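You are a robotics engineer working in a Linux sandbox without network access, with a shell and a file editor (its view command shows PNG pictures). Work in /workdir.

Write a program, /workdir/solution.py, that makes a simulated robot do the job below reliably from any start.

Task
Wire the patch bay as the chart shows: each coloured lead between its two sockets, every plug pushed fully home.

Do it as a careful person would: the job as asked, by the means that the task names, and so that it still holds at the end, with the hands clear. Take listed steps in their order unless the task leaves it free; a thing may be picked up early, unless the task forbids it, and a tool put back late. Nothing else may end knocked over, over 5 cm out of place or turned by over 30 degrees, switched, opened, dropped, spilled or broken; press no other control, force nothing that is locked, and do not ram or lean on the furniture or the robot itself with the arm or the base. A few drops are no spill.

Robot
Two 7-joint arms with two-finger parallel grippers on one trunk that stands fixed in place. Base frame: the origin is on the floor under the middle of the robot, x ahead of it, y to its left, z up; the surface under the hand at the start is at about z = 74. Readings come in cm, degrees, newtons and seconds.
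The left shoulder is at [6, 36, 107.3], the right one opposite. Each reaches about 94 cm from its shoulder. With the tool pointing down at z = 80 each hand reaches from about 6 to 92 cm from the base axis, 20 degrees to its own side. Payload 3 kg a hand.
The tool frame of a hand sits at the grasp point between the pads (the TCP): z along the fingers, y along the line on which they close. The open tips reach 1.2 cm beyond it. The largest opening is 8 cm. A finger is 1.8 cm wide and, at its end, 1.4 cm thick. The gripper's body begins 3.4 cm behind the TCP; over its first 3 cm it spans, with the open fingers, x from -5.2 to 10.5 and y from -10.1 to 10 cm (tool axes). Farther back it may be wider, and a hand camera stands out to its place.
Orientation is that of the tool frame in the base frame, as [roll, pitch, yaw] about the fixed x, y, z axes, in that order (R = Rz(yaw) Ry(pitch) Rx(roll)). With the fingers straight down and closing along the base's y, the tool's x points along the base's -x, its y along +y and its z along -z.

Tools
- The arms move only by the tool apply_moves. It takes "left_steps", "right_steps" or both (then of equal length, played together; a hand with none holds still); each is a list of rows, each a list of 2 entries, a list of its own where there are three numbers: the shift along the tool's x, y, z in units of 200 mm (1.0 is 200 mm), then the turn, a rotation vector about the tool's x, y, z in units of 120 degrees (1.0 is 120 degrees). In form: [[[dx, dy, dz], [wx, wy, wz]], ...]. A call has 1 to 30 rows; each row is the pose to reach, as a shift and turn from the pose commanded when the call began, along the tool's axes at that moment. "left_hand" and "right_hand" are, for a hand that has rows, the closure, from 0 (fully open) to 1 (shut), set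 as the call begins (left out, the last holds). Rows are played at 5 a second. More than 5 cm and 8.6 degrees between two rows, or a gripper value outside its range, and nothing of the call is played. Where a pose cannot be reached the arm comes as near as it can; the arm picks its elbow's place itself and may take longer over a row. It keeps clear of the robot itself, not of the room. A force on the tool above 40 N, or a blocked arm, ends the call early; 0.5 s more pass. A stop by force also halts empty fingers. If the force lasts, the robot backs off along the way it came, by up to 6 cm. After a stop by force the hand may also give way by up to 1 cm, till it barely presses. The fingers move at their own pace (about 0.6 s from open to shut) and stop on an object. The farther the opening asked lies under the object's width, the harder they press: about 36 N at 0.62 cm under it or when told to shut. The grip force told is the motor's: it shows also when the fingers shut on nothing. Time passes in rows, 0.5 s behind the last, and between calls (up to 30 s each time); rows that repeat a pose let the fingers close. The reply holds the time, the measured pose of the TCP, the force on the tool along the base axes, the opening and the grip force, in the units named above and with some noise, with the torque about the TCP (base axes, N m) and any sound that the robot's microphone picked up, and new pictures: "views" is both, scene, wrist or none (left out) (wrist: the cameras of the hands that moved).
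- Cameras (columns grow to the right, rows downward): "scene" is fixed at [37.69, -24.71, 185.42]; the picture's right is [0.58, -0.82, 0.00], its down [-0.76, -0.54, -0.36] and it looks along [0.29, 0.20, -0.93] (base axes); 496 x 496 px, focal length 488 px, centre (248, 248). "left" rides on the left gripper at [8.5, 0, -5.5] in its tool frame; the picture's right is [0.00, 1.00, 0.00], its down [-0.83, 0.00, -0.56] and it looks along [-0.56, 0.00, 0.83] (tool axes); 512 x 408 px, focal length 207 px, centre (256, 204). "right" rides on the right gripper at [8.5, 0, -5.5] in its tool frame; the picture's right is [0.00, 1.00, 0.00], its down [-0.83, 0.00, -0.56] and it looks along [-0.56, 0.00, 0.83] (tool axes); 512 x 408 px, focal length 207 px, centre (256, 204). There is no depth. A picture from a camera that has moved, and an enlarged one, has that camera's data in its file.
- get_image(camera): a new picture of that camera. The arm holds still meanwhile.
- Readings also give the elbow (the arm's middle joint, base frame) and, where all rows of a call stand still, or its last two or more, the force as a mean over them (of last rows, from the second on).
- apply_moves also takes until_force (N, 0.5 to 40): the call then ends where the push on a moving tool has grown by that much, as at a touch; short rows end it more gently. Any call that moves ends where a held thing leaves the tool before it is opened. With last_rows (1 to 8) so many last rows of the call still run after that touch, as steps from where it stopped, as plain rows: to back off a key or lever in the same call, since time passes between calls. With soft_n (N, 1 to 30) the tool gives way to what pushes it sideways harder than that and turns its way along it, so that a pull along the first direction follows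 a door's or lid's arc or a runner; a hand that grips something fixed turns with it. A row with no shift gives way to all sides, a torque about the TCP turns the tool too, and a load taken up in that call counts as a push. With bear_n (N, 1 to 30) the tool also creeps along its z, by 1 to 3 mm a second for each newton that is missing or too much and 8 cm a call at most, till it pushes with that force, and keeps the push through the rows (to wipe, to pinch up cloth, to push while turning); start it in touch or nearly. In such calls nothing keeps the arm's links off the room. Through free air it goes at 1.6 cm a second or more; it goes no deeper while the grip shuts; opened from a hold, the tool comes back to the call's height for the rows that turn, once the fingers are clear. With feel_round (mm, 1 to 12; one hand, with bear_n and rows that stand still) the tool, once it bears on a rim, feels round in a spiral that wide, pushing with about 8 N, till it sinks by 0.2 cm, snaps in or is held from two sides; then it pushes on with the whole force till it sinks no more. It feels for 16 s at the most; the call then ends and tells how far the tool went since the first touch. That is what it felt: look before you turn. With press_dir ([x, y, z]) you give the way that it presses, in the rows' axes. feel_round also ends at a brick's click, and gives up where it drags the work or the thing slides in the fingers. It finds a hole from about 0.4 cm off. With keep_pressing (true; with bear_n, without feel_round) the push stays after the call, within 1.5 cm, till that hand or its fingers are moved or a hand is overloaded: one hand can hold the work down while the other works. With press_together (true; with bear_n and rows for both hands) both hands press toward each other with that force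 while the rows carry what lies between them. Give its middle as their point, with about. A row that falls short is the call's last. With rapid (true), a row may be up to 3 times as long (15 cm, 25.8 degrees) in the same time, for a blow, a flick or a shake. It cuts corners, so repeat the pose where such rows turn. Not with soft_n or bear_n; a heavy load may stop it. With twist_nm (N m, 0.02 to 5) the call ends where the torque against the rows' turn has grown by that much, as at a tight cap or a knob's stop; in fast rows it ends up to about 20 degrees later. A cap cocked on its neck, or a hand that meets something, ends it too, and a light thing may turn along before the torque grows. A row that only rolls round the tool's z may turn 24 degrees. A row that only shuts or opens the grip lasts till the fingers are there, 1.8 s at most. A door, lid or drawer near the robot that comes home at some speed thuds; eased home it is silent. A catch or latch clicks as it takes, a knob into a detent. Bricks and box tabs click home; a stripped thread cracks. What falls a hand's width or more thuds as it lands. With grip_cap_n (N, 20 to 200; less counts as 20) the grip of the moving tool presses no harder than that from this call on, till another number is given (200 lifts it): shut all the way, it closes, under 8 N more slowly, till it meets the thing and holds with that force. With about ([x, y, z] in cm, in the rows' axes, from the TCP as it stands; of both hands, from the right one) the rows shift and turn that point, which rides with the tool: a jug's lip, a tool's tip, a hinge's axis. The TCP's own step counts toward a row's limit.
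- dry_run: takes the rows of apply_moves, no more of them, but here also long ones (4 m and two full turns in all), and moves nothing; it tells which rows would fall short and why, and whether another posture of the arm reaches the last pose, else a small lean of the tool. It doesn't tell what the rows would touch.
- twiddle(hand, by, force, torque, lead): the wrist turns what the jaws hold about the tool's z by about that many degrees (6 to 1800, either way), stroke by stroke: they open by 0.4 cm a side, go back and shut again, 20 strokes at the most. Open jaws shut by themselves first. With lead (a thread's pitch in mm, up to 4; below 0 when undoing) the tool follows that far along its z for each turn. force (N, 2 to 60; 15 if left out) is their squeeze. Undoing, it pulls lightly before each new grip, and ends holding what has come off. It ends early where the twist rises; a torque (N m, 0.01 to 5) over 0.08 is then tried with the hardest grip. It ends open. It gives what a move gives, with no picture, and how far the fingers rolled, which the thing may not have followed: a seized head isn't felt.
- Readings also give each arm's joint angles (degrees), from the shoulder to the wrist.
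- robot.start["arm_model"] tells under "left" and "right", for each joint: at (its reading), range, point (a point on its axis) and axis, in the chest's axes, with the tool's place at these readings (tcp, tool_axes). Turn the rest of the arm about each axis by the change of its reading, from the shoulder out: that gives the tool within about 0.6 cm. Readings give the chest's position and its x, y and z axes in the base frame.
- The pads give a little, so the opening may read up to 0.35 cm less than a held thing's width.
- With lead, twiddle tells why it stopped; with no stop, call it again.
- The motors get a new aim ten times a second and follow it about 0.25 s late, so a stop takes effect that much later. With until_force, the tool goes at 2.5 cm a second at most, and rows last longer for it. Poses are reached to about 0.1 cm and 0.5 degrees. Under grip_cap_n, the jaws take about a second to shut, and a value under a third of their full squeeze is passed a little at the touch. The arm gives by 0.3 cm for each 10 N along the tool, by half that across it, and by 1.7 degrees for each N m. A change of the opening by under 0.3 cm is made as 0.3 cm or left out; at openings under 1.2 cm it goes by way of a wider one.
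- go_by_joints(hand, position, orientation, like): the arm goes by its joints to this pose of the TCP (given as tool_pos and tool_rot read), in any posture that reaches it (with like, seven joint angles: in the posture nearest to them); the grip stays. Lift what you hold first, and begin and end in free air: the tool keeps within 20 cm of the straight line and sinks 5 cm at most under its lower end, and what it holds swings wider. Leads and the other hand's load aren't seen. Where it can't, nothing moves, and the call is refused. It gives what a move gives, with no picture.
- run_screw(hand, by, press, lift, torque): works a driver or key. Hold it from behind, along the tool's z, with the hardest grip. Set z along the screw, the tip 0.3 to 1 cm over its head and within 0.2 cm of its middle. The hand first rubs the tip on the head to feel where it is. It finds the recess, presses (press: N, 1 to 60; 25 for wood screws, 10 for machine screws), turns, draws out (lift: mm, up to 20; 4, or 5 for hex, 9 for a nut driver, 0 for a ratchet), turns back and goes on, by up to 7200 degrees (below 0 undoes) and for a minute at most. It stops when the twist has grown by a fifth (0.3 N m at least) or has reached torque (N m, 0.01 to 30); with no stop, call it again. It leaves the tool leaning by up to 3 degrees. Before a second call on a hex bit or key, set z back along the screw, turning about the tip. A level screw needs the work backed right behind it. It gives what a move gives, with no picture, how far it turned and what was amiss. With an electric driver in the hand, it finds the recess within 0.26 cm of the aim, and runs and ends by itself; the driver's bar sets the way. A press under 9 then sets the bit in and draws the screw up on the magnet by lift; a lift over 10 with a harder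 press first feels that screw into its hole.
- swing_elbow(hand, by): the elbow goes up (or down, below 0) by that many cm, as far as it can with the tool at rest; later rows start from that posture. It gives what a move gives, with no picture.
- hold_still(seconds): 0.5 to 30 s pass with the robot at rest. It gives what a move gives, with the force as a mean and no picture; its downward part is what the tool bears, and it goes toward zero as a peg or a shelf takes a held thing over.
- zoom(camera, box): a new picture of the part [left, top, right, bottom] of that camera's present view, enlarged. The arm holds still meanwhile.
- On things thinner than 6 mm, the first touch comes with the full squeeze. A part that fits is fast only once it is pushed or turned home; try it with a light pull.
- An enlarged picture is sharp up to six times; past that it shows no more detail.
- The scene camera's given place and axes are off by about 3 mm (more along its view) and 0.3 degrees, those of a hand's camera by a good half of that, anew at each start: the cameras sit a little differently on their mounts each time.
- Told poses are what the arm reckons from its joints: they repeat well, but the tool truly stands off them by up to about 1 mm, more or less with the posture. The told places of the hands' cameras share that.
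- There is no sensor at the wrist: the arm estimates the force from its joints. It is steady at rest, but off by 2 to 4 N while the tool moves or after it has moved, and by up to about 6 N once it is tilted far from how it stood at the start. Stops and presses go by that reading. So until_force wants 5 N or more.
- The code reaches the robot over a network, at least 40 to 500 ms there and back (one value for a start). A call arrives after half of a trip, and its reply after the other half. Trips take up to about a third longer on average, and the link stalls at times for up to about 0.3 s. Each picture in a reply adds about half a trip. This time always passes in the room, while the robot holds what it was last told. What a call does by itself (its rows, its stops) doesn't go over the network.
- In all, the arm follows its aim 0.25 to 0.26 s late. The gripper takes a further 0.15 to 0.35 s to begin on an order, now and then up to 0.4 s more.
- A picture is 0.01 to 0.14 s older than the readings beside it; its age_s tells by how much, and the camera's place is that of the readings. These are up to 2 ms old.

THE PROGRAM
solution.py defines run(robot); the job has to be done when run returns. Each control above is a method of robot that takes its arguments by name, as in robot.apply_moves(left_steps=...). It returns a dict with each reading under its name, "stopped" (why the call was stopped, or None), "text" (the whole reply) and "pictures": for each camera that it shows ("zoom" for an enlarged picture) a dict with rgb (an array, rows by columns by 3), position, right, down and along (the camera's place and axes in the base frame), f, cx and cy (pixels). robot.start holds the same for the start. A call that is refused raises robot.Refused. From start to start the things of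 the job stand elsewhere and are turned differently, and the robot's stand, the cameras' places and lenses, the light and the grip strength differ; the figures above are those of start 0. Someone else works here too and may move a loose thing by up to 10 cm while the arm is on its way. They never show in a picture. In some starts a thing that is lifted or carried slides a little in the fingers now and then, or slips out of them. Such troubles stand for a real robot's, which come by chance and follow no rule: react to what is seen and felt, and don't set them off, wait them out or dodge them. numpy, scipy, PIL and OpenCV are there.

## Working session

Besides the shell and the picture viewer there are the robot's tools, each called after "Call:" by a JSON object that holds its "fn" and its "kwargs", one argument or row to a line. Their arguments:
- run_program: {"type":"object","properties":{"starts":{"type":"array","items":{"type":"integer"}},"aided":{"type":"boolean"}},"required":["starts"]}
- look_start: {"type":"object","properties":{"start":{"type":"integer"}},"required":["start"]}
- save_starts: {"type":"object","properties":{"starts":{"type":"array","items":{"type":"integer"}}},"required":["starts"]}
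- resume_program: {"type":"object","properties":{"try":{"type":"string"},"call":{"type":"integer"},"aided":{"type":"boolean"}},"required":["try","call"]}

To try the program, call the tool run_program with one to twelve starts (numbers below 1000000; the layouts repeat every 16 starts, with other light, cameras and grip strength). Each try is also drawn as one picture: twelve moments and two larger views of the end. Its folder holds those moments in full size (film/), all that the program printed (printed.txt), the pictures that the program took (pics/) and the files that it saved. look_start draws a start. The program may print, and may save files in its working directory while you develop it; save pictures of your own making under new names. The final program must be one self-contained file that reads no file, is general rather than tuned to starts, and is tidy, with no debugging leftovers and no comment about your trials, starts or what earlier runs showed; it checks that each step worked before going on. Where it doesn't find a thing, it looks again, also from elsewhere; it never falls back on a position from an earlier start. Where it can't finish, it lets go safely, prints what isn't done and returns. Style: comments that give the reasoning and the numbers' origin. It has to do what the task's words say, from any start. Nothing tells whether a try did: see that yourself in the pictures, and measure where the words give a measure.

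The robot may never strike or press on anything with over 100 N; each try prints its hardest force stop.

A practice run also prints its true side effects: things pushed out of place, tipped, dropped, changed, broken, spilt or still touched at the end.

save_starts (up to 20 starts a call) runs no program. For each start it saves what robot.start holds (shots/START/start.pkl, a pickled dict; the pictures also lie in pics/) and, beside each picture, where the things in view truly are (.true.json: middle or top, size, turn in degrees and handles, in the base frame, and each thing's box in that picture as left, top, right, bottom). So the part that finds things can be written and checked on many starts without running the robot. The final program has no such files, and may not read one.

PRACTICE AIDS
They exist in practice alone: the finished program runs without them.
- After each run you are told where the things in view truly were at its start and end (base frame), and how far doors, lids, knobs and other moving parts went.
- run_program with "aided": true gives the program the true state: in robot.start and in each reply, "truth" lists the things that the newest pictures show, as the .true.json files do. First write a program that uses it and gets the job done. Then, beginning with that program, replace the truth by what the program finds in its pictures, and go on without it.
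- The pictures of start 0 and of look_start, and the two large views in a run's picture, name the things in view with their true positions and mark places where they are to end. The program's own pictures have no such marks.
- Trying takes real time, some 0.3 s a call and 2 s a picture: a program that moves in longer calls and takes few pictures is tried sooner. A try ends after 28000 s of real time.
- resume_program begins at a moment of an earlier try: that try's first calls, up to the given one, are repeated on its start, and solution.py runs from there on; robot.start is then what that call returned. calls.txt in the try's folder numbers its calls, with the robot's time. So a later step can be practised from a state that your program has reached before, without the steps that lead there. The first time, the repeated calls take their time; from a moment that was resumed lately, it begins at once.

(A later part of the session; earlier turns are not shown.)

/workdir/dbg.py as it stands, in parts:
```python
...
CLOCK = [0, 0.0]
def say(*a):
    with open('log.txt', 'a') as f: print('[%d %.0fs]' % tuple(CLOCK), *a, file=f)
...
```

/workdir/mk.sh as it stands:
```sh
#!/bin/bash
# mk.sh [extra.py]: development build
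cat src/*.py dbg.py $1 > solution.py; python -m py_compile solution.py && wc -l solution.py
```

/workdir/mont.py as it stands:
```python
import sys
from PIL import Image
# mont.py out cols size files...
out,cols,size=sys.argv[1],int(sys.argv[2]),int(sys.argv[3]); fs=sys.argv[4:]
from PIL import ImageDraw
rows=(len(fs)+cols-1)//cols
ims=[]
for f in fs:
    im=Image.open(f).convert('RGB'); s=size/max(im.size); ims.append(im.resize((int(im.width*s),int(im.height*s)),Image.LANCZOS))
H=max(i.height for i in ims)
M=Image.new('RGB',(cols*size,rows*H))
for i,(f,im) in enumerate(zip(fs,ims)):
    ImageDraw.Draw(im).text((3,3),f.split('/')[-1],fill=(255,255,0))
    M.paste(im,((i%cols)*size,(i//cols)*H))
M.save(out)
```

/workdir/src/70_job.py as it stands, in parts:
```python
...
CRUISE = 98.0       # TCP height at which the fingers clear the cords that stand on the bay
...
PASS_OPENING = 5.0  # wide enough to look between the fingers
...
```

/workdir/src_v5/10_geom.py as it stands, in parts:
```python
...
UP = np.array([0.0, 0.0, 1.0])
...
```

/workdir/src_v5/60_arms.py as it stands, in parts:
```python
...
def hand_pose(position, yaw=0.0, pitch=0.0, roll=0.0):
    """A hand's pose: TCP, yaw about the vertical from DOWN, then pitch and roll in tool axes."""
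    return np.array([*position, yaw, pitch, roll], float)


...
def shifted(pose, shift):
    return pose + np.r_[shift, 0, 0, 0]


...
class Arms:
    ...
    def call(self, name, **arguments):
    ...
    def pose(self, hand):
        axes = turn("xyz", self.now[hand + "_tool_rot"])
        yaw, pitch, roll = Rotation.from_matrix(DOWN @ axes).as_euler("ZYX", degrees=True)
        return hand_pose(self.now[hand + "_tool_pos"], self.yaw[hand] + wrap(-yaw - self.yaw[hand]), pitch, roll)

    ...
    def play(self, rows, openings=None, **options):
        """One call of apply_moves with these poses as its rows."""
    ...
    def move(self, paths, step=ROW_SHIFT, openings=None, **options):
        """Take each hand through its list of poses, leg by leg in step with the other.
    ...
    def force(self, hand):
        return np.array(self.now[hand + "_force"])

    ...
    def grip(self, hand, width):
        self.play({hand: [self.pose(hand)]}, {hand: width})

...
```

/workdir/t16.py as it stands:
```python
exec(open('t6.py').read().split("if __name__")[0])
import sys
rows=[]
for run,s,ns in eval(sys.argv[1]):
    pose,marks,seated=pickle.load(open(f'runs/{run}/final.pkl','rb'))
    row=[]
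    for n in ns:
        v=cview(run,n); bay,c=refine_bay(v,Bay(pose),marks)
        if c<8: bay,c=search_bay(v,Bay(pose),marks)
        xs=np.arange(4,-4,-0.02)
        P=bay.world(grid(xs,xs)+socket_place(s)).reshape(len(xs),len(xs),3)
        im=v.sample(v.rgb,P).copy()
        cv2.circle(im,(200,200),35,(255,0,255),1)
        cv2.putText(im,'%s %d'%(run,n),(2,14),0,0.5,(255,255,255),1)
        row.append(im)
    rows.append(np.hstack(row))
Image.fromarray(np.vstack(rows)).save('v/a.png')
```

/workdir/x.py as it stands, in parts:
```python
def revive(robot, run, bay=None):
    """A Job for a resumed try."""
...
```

```bash
cd /workdir && awk '/^\[715 /,/^\[741 /' runs/038_start12/log.txt | grep -E "bay|feel" | cut -c1-100; ls runs/038_start12/c73?_*jpg | tr '\n' ' '; grep -B3 "feel" runs/029_start51/log.txt 2>/dev/null | head -0; ls -d runs/*start51; cat > e33.py <<'E'
def run(robot):
    job = revive(robot, '038_start54')
    arms = job.arms
    def pics(tag):
        for cam in ('right', 'left'):
            p = arms.call('get_image', camera=cam)
        say(tag, CLOCK[0], arms.pose('left'), arms.force('left'))
    arms.move({'right': [hand_pose([46, -22, 92], 90, -45)]})
    pics('held')
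    low = arms.pose('left')
    arms.grip('left', PASS_OPENING); pics('open')
    arms.move({'left': [shifted(low, 6 * UP)]}); pics('up6')
    arms.move({'left': [hand_pose([*low[:2], CRUISE + 3], low[3])]}); pics('up')
    arms.grip('left', 8); pics('wide')
E
cat res.py e33.py > x.py; ./mk.sh x.py
```

```text
[715 1752s] bay [63.67  1.95 79.02 -0.31  0.1   0.09] 22
[733 1792s] bay [63.56  1.9  79.08 -0.35 -0.06  0.15] 15
[735 1802s] feel [ 0.09  0.05 -3.9   0.6   0.4   0.3 ] depth 3.12 True stopped in row 3 (left hand):
[741 1815s] bay [63.6   1.89 79.01 -0.3  -1.01  0.37] 15
runs/038_start12/c731_zoom.jpg runs/038_start12/c733_left.jpg runs/024_start51
1756 solution.py
```

Call:
{"fn": "resume_program", "kwargs": {
  "try": "038_start54",
  "call": 124,
  "aided": true
}}

```text
start 54: the program ran to its end; ended at 275 s after 15 calls; force stops 0; side effects: yellow lead is still touched; picture: runs/039_start54/film.png
truly, at the start (base frame, cm): red patch lead middle [63.8, 20.3, 74.4]; red plug middle [53.5, 25.8, 74.7], turned 58.0 degrees; red plug middle [52.3, 21.9, 74.7], turned -105.0 degrees; blue patch lead middle [71.5, -37.9, 74.3]; blue plug middle [60.1, -35.6, 74.7], turned 9.0 degrees; blue plug middle [60.0, -39.8, 74.7], turned 80.0 degrees; yellow patch lead middle [66.9, -10.0, 74.3]; yellow plug middle [55.4, -8.3, 74.7], turned -70.0 degrees; yellow plug middle [55.5, -12.4, 74.7], turned 63.0 degrees; green patch lead middle [73.4, 36.7, 74.3]; green plug middle [63.8, 43.4, 74.7], turned 43.0 degrees; green plug middle [62.1, 39.6, 74.7], turned -103.0 degrees; orange patch lead middle [74.6, -23.5, 74.3]; orange plug middle [62.9, -24.6, 74.7], turned 73.0 degrees; orange plug middle [64.1, -28.6, 74.7], turned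 95.0 degrees; purple patch lead middle [64.8, 15.7, 74.4]
truly, at the end (base frame, cm): red patch lead middle [63.8, 20.3, 74.4]; red plug middle [53.5, 25.8, 74.7], turned 31.0 degrees; red plug middle [52.3, 21.9, 74.7], turned -106.0 degrees; blue patch lead middle [71.5, -37.9, 74.3]; blue plug middle [60.1, -35.6, 74.7], turned 9.0 degrees; blue plug middle [60.0, -39.8, 74.7], turned 80.0 degrees; yellow patch lead middle [56.0, -4.2, 93.3]; yellow plug middle [67.1, -1.7, 79.6], turned -79.0 degrees; yellow plug middle [51.2, -5.1, 98.6], turned 81.0 degrees; green patch lead middle [73.4, 36.7, 74.3]; green plug middle [63.8, 43.4, 74.7], turned 43.0 degrees; green plug middle [62.1, 39.6, 74.7], turned -103.0 degrees; orange patch lead middle [74.6, -23.5, 74.3]; orange plug middle [62.9, -24.6, 74.7], turned 73.0 degrees; orange plug middle [64.1, -28.6, 74.7], turned 95.0 degrees; purple patch lead middle [64.8, 15.7, 74.4]
```

```bash
cd /workdir; cat runs/039_start54/log.txt; python mont.py v/b.png 3 430 $(ls runs/039_start54/c*_right.jpg | head -4) $(ls runs/039_start54/c*_left.jpg | sed -n '2p;4p'); python t16.py "[('038_start12',(1,4),[733,741])]"
```

```text
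[3 267s] held 3 [49.01 -1.61 78.61  0.3  40.2  -0.1 ] [-1.   0.8 -1.8]
[6 269s] open 6 [49.01 -1.62 78.62  0.3  40.2  -0.1 ] [-1.   0.4 -2.2]
[9 270s] up6 9 [49.04 -1.65 84.61  0.3  40.1  -0.1 ] [-0.1  0.3 -1.5]
[12 273s] up 12 [ 49.01  -1.54 100.97   0.1    0.2    0.1 ] [ 0.7 -0.7 -1.5]
[15 275s] wide 15 [ 49.03  -1.55 100.93   0.1    0.2    0.  ] [ 1.  -0.7 -1.6]
```

View /workdir/v/b.png

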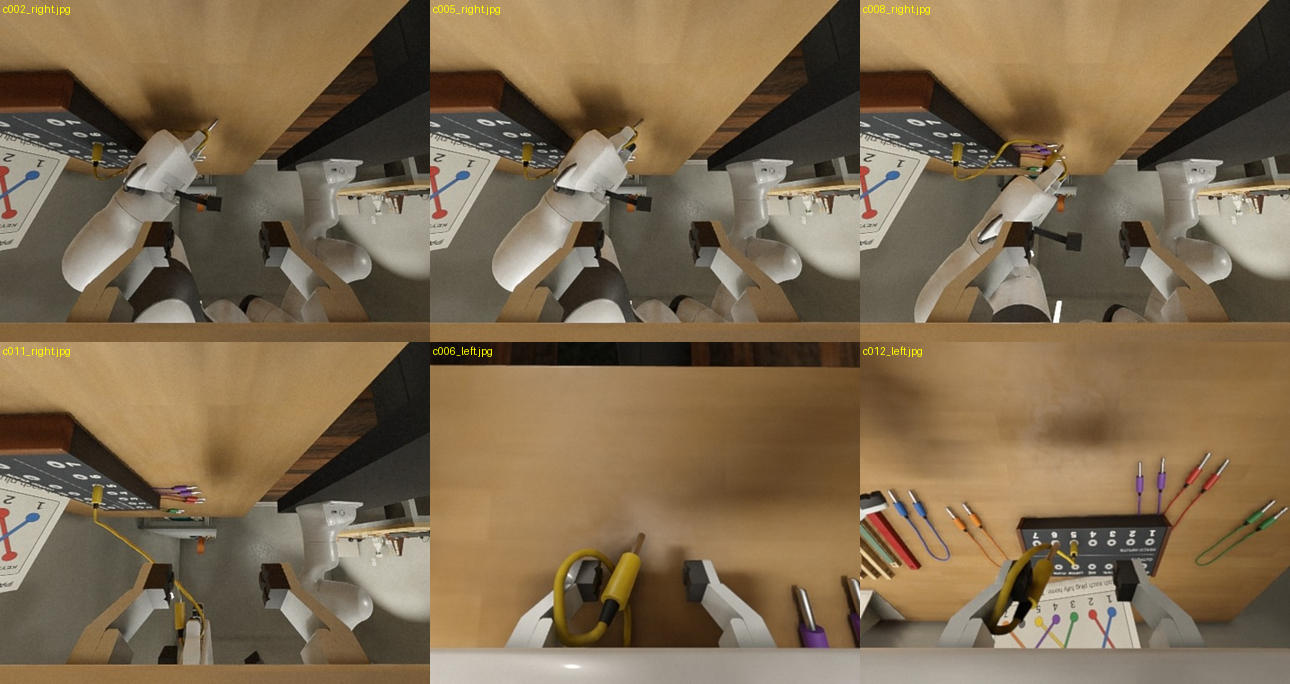

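View /workdir/v/a.png

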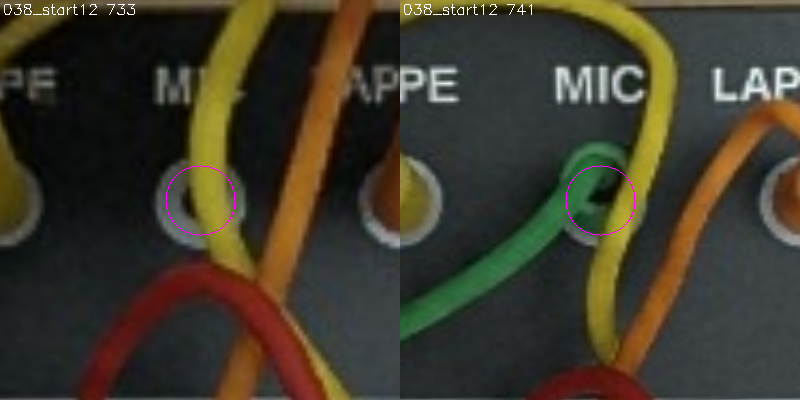

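```bash
cd /workdir && cat > e33.py <<'E'
def run(robot):
    job = revive(robot, '038_start54')
    arms = job.arms
    def pics(tag):
        p = arms.call('get_image', camera='left')
        say(tag, CLOCK[0], arms.pose('left'), arms.force('left'), [t['centre'] for t in p.get('truth', []) if t['name'] == 'yellow plug'])
    low = arms.pose('left')
    arms.grip('left', PASS_OPENING); pics('open')
    arms.move({'left': [shifted(low, 6 * UP)]}); pics('up6')
    top = hand_pose([*low[:2], 90])
    arms.move({'left': [top]}); pics('up')
    arms.move({'left': [top + [0,0,0,0,-30,0]]}); pics('pitch')
    arms.move({'left': [top + [0,0,0,70,0,0]]}); pics('yaw+')
    arms.move({'left': [top + [0,0,0,-70,0,0]]}); pics('yaw-')
    arms.move({'left': [top]})
    arms.play({'left': [shifted(top, z * UP) for z in (6, -3, 6, -3, 6, 0, 0)]}, rapid=True); pics('shake')
    arms.grip('left', 8); pics('wide')
E
cat res.py e33.py > x.py; ./mk.sh x.py
```

```text
1759 solution.py
```

Call:
{"fn": "resume_program", "kwargs": {
  "try": "038_start54",
  "call": 124,
  "aided": true
}}

```text
start 54: the program ran to its end; ended at 286 s after 17 calls; force stops 0; side effects: yellow lead b is still touched; yellow lead is still touched; picture: runs/040_start54/film.png
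truly, at the start (base frame, cm): red patch lead middle [63.8, 20.3, 74.4]; red plug middle [53.5, 25.8, 74.7], turned 58.0 degrees; red plug middle [52.3, 21.9, 74.7], turned -105.0 degrees; blue patch lead middle [71.5, -37.9, 74.3]; blue plug middle [60.1, -35.6, 74.7], turned 9.0 degrees; blue plug middle [60.0, -39.8, 74.7], turned 80.0 degrees; yellow patch lead middle [66.9, -10.0, 74.3]; yellow plug middle [55.4, -8.3, 74.7], turned -70.0 degrees; yellow plug middle [55.5, -12.4, 74.7], turned 63.0 degrees; green patch lead middle [73.4, 36.7, 74.3]; green plug middle [63.8, 43.4, 74.7], turned 43.0 degrees; green plug middle [62.1, 39.6, 74.7], turned -103.0 degrees; orange patch lead middle [74.6, -23.5, 74.3]; orange plug middle [62.9, -24.6, 74.7], turned 73.0 degrees; orange plug middle [64.1, -28.6, 74.7], turned 95.0 degrees; purple patch lead middle [64.8, 15.7, 74.4]
truly, at the end (base frame, cm): red patch lead middle [63.8, 20.3, 74.4]; red plug middle [53.5, 25.8, 74.7], turned 31.0 degrees; red plug middle [52.3, 21.9, 74.7], turned -106.0 degrees; blue patch lead middle [71.5, -37.9, 74.3]; blue plug middle [60.1, -35.6, 74.7], turned 9.0 degrees; blue plug middle [60.0, -39.8, 74.7], turned 80.0 degrees; yellow patch lead middle [55.1, -3.3, 85.9]; yellow plug middle [67.2, -1.7, 79.6], turned -80.0 degrees; yellow plug middle [49.4, -6.6, 86.2], turned 79.0 degrees; green patch lead middle [73.4, 36.7, 74.3]; green plug middle [62.1, 39.6, 74.7], turned -103.0 degrees; orange patch lead middle [74.6, -23.5, 74.3]; orange plug middle [62.9, -24.6, 74.7], turned 73.0 degrees; orange plug middle [64.1, -28.6, 74.7], turned 95.0 degrees; purple patch lead middle [64.8, 15.7, 74.4]; purple plug middle [53.2, 15.4, 74.7], turned -78.0 degrees
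```

```bash
cd /workdir; cat runs/040_start54/log.txt; python mont.py v/b.png 4 330 runs/040_start54/c*_left.jpg
```

```text
[2 266s] open 2 [49.   -1.63 78.62  0.3  40.2  -0.1 ] [-0.9 -0.1 -0.9] [[67.2, -1.6, 79.6], [48.4, -2.7, 76.9]]
[4 267s] up6 4 [49.02 -1.63 84.61 -0.1  40.3  -0.2 ] [-0.7  0.  -1.6] [[67.2, -1.7, 79.6], [49.8, -2.8, 81.8]]
[6 269s] up 6 [48.97 -1.69 89.95  0.    0.1   0.3 ] [ 0.  -0.5  0.8] [[67.2, -1.7, 79.6], [50.4, -4.0, 86.8]]
[8 271s] pitch 8 [ 48.95  -1.6   90.04   0.   -30.2   -0.2 ] [ 0.9 -2.2  2.3] [[67.2, -1.7, 79.6], [51.7, -5.5, 87.4]]
[10 274s] yaw+ 10 [49.12 -1.62 89.97 70.2   0.    0.  ] [ 1.7 -1.3  1.1] [[67.2, -1.7, 79.6], [53.2, -2.1, 86.3]]
[12 279s] yaw- 12 [ 48.93  -1.67  90.07 -70.2    0.    -0.2 ] [ 1.  -0.6  1.1] [[67.2, -1.7, 79.6], [46.5, -2.4, 86.0]]
[15 284s] shake 15 [49.01 -1.56 89.99  0.    0.1   0.  ] [-0.6 -0.5  0.2] [[67.2, -1.7, 79.6], [49.4, -5.1, 86.2]]
[17 286s] wide 17 [49.03 -1.61 90.01  0.    0.1   0.  ] [ 0.4 -0.8  0.7] [[67.2, -1.7, 79.6], [49.4, -6.6, 86.2]]
```

View /workdir/v/b.png

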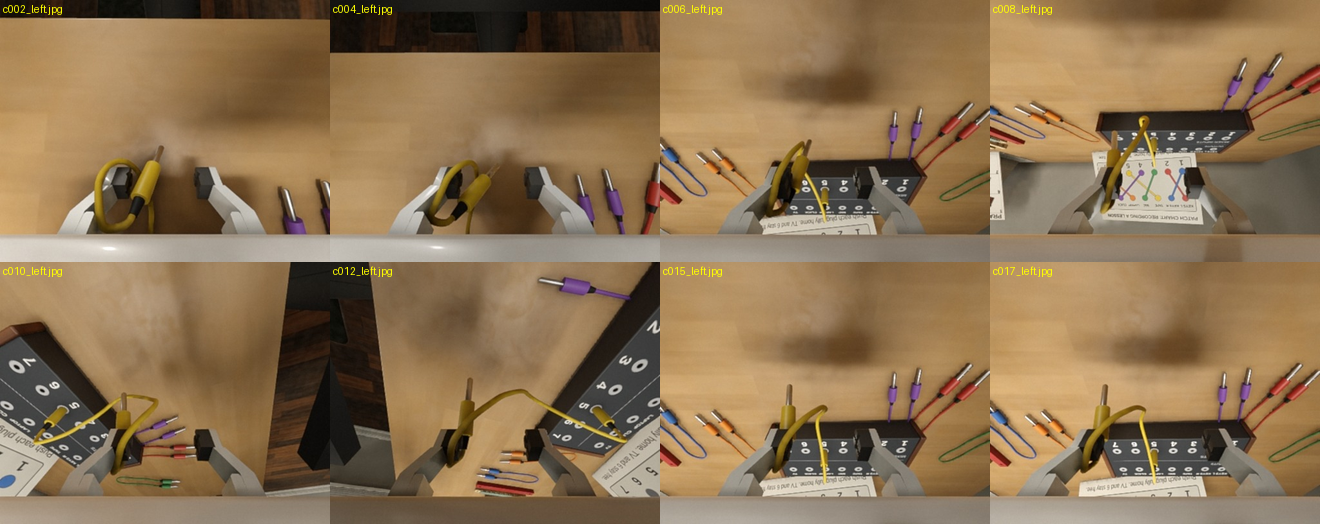

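```bash
cd /workdir && cat > e33.py <<'E'
def run(robot):
    job = revive(robot, '038_start54')
    arms = job.arms
    def pics(tag):
        p = arms.call('get_image', camera='left')
        say(tag, CLOCK[0], arms.pose('left'), arms.force('left'), [t['centre'] for t in p.get('truth', []) if t['name'] == 'yellow plug'])
    low = arms.pose('left')
    arms.grip('left', 8); pics('open')
    arms.move({'left': [shifted(low, 6 * UP)]}); pics('up6')
    top = hand_pose([*low[:2], 90])
    arms.move({'left': [top]}); pics('up')
    for r in (30, 55, -30, -55):
        arms.move({'left': [top + [0,0,0,0,0,r]]}); pics('roll %d' % r)
    arms.move({'left': [top]}); pics('end')
E
cat res.py e33.py > x.py; ./mk.sh x.py
```

```text
1756 solution.py
```

Call:
{"fn": "resume_program", "kwargs": {
  "try": "038_start54",
  "call": 124,
  "aided": true
}}

```text
start 54: the program ran to its end; ended at 282 s after 16 calls; force stops 0; side effects: none; picture: runs/041_start54/film.png
truly, at the start (base frame, cm): red patch lead middle [63.8, 20.3, 74.4]; red plug middle [53.5, 25.8, 74.7], turned 58.0 degrees; red plug middle [52.3, 21.9, 74.7], turned -105.0 degrees; blue patch lead middle [71.5, -37.9, 74.3]; blue plug middle [60.1, -35.6, 74.7], turned 9.0 degrees; blue plug middle [60.0, -39.8, 74.7], turned 80.0 degrees; yellow patch lead middle [66.9, -10.0, 74.3]; yellow plug middle [55.4, -8.3, 74.7], turned -70.0 degrees; yellow plug middle [55.5, -12.4, 74.7], turned 63.0 degrees; green patch lead middle [73.4, 36.7, 74.3]; green plug middle [63.8, 43.4, 74.7], turned 43.0 degrees; green plug middle [62.1, 39.6, 74.7], turned -103.0 degrees; orange patch lead middle [74.6, -23.5, 74.3]; orange plug middle [62.9, -24.6, 74.7], turned 73.0 degrees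; orange plug middle [64.1, -28.6, 74.7], turned 95.0 degrees; purple patch lead middle [64.8, 15.7, 74.4]
truly, at the end (base frame, cm): red patch lead middle [63.8, 20.3, 74.4]; red plug middle [53.5, 25.8, 74.7], turned 31.0 degrees; red plug middle [52.3, 21.9, 74.7], turned -106.0 degrees; blue patch lead middle [71.5, -37.9, 74.3]; blue plug middle [60.1, -35.6, 74.7], turned 9.0 degrees; blue plug middle [60.0, -39.8, 74.7], turned 80.0 degrees; yellow patch lead middle [58.3, -1.1, 77.7]; yellow plug middle [67.2, -1.7, 79.6], turned -80.0 degrees; yellow plug middle [54.8, -0.9, 74.8], turned -16.0 degrees; green patch lead middle [73.4, 36.7, 74.3]; green plug middle [62.1, 39.6, 74.7], turned -103.0 degrees; orange patch lead middle [74.6, -23.5, 74.3]; orange plug middle [62.9, -24.6, 74.7], turned 73.0 degrees; orange plug middle [64.1, -28.6, 74.7], turned 95.0 degrees; purple patch lead middle [64.8, 15.7, 74.4]; purple plug middle [53.2, 15.4, 74.7], turned -78.0 degrees
```

```bash
cd /workdir; cat runs/041_start54/log.txt; python mont.py v/b.png 4 330 runs/041_start54/c*_left.jpg
```

```text
[2 266s] open 2 [49.01 -1.63 78.62  0.3  40.2  -0.1 ] [-0.9 -0.1 -1.2] [[67.2, -1.6, 79.6], [48.4, -4.1, 76.9]]
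[4 267s] up6 4 [48.99 -1.62 84.58  0.3  40.1  -0.1 ] [-0.2  0.3 -1.5] [[67.2, -1.7, 79.6], [49.4, -4.5, 81.7]]
[6 270s] up 6 [49.01 -1.64 89.99 -0.4   0.3   0.2 ] [ 0.1 -0.3  0.2] [[67.2, -1.7, 79.6], [50.4, -5.3, 86.9]]
[8 271s] roll 30 8 [49.03 -1.64 89.99  0.3  -0.3  29.8 ] [-1.1 -1.5  0.2] [[67.2, -1.7, 79.6], [50.1, -3.9, 88.6]]
[10 273s] roll 55 10 [49.05 -1.63 90.08 -0.1   0.3  55.  ] [-2.1  0.3  1.3] [[67.2, -1.7, 79.6], [54.8, -0.9, 74.8]]
[12 277s] roll -30 12 [ 48.95  -1.67  89.91  -0.1   -0.4  -30.  ] [1.9 0.  0.7] [[67.2, -1.7, 79.6], [54.8, -0.9, 74.8]]
[14 279s] roll -55 14 [ 48.99  -1.58  90.09   0.1    0.   -54.7 ] [1.9 0.4 1.9] [[67.2, -1.7, 79.6], [54.8, -0.9, 74.8]]
[16 281s] end 16 [49.04 -1.63 89.94 -0.3   0.2  -0.2 ] [ 0.8 -0.3  0.3] [[67.2, -1.7, 79.6], [54.8, -0.9, 74.8]]
```

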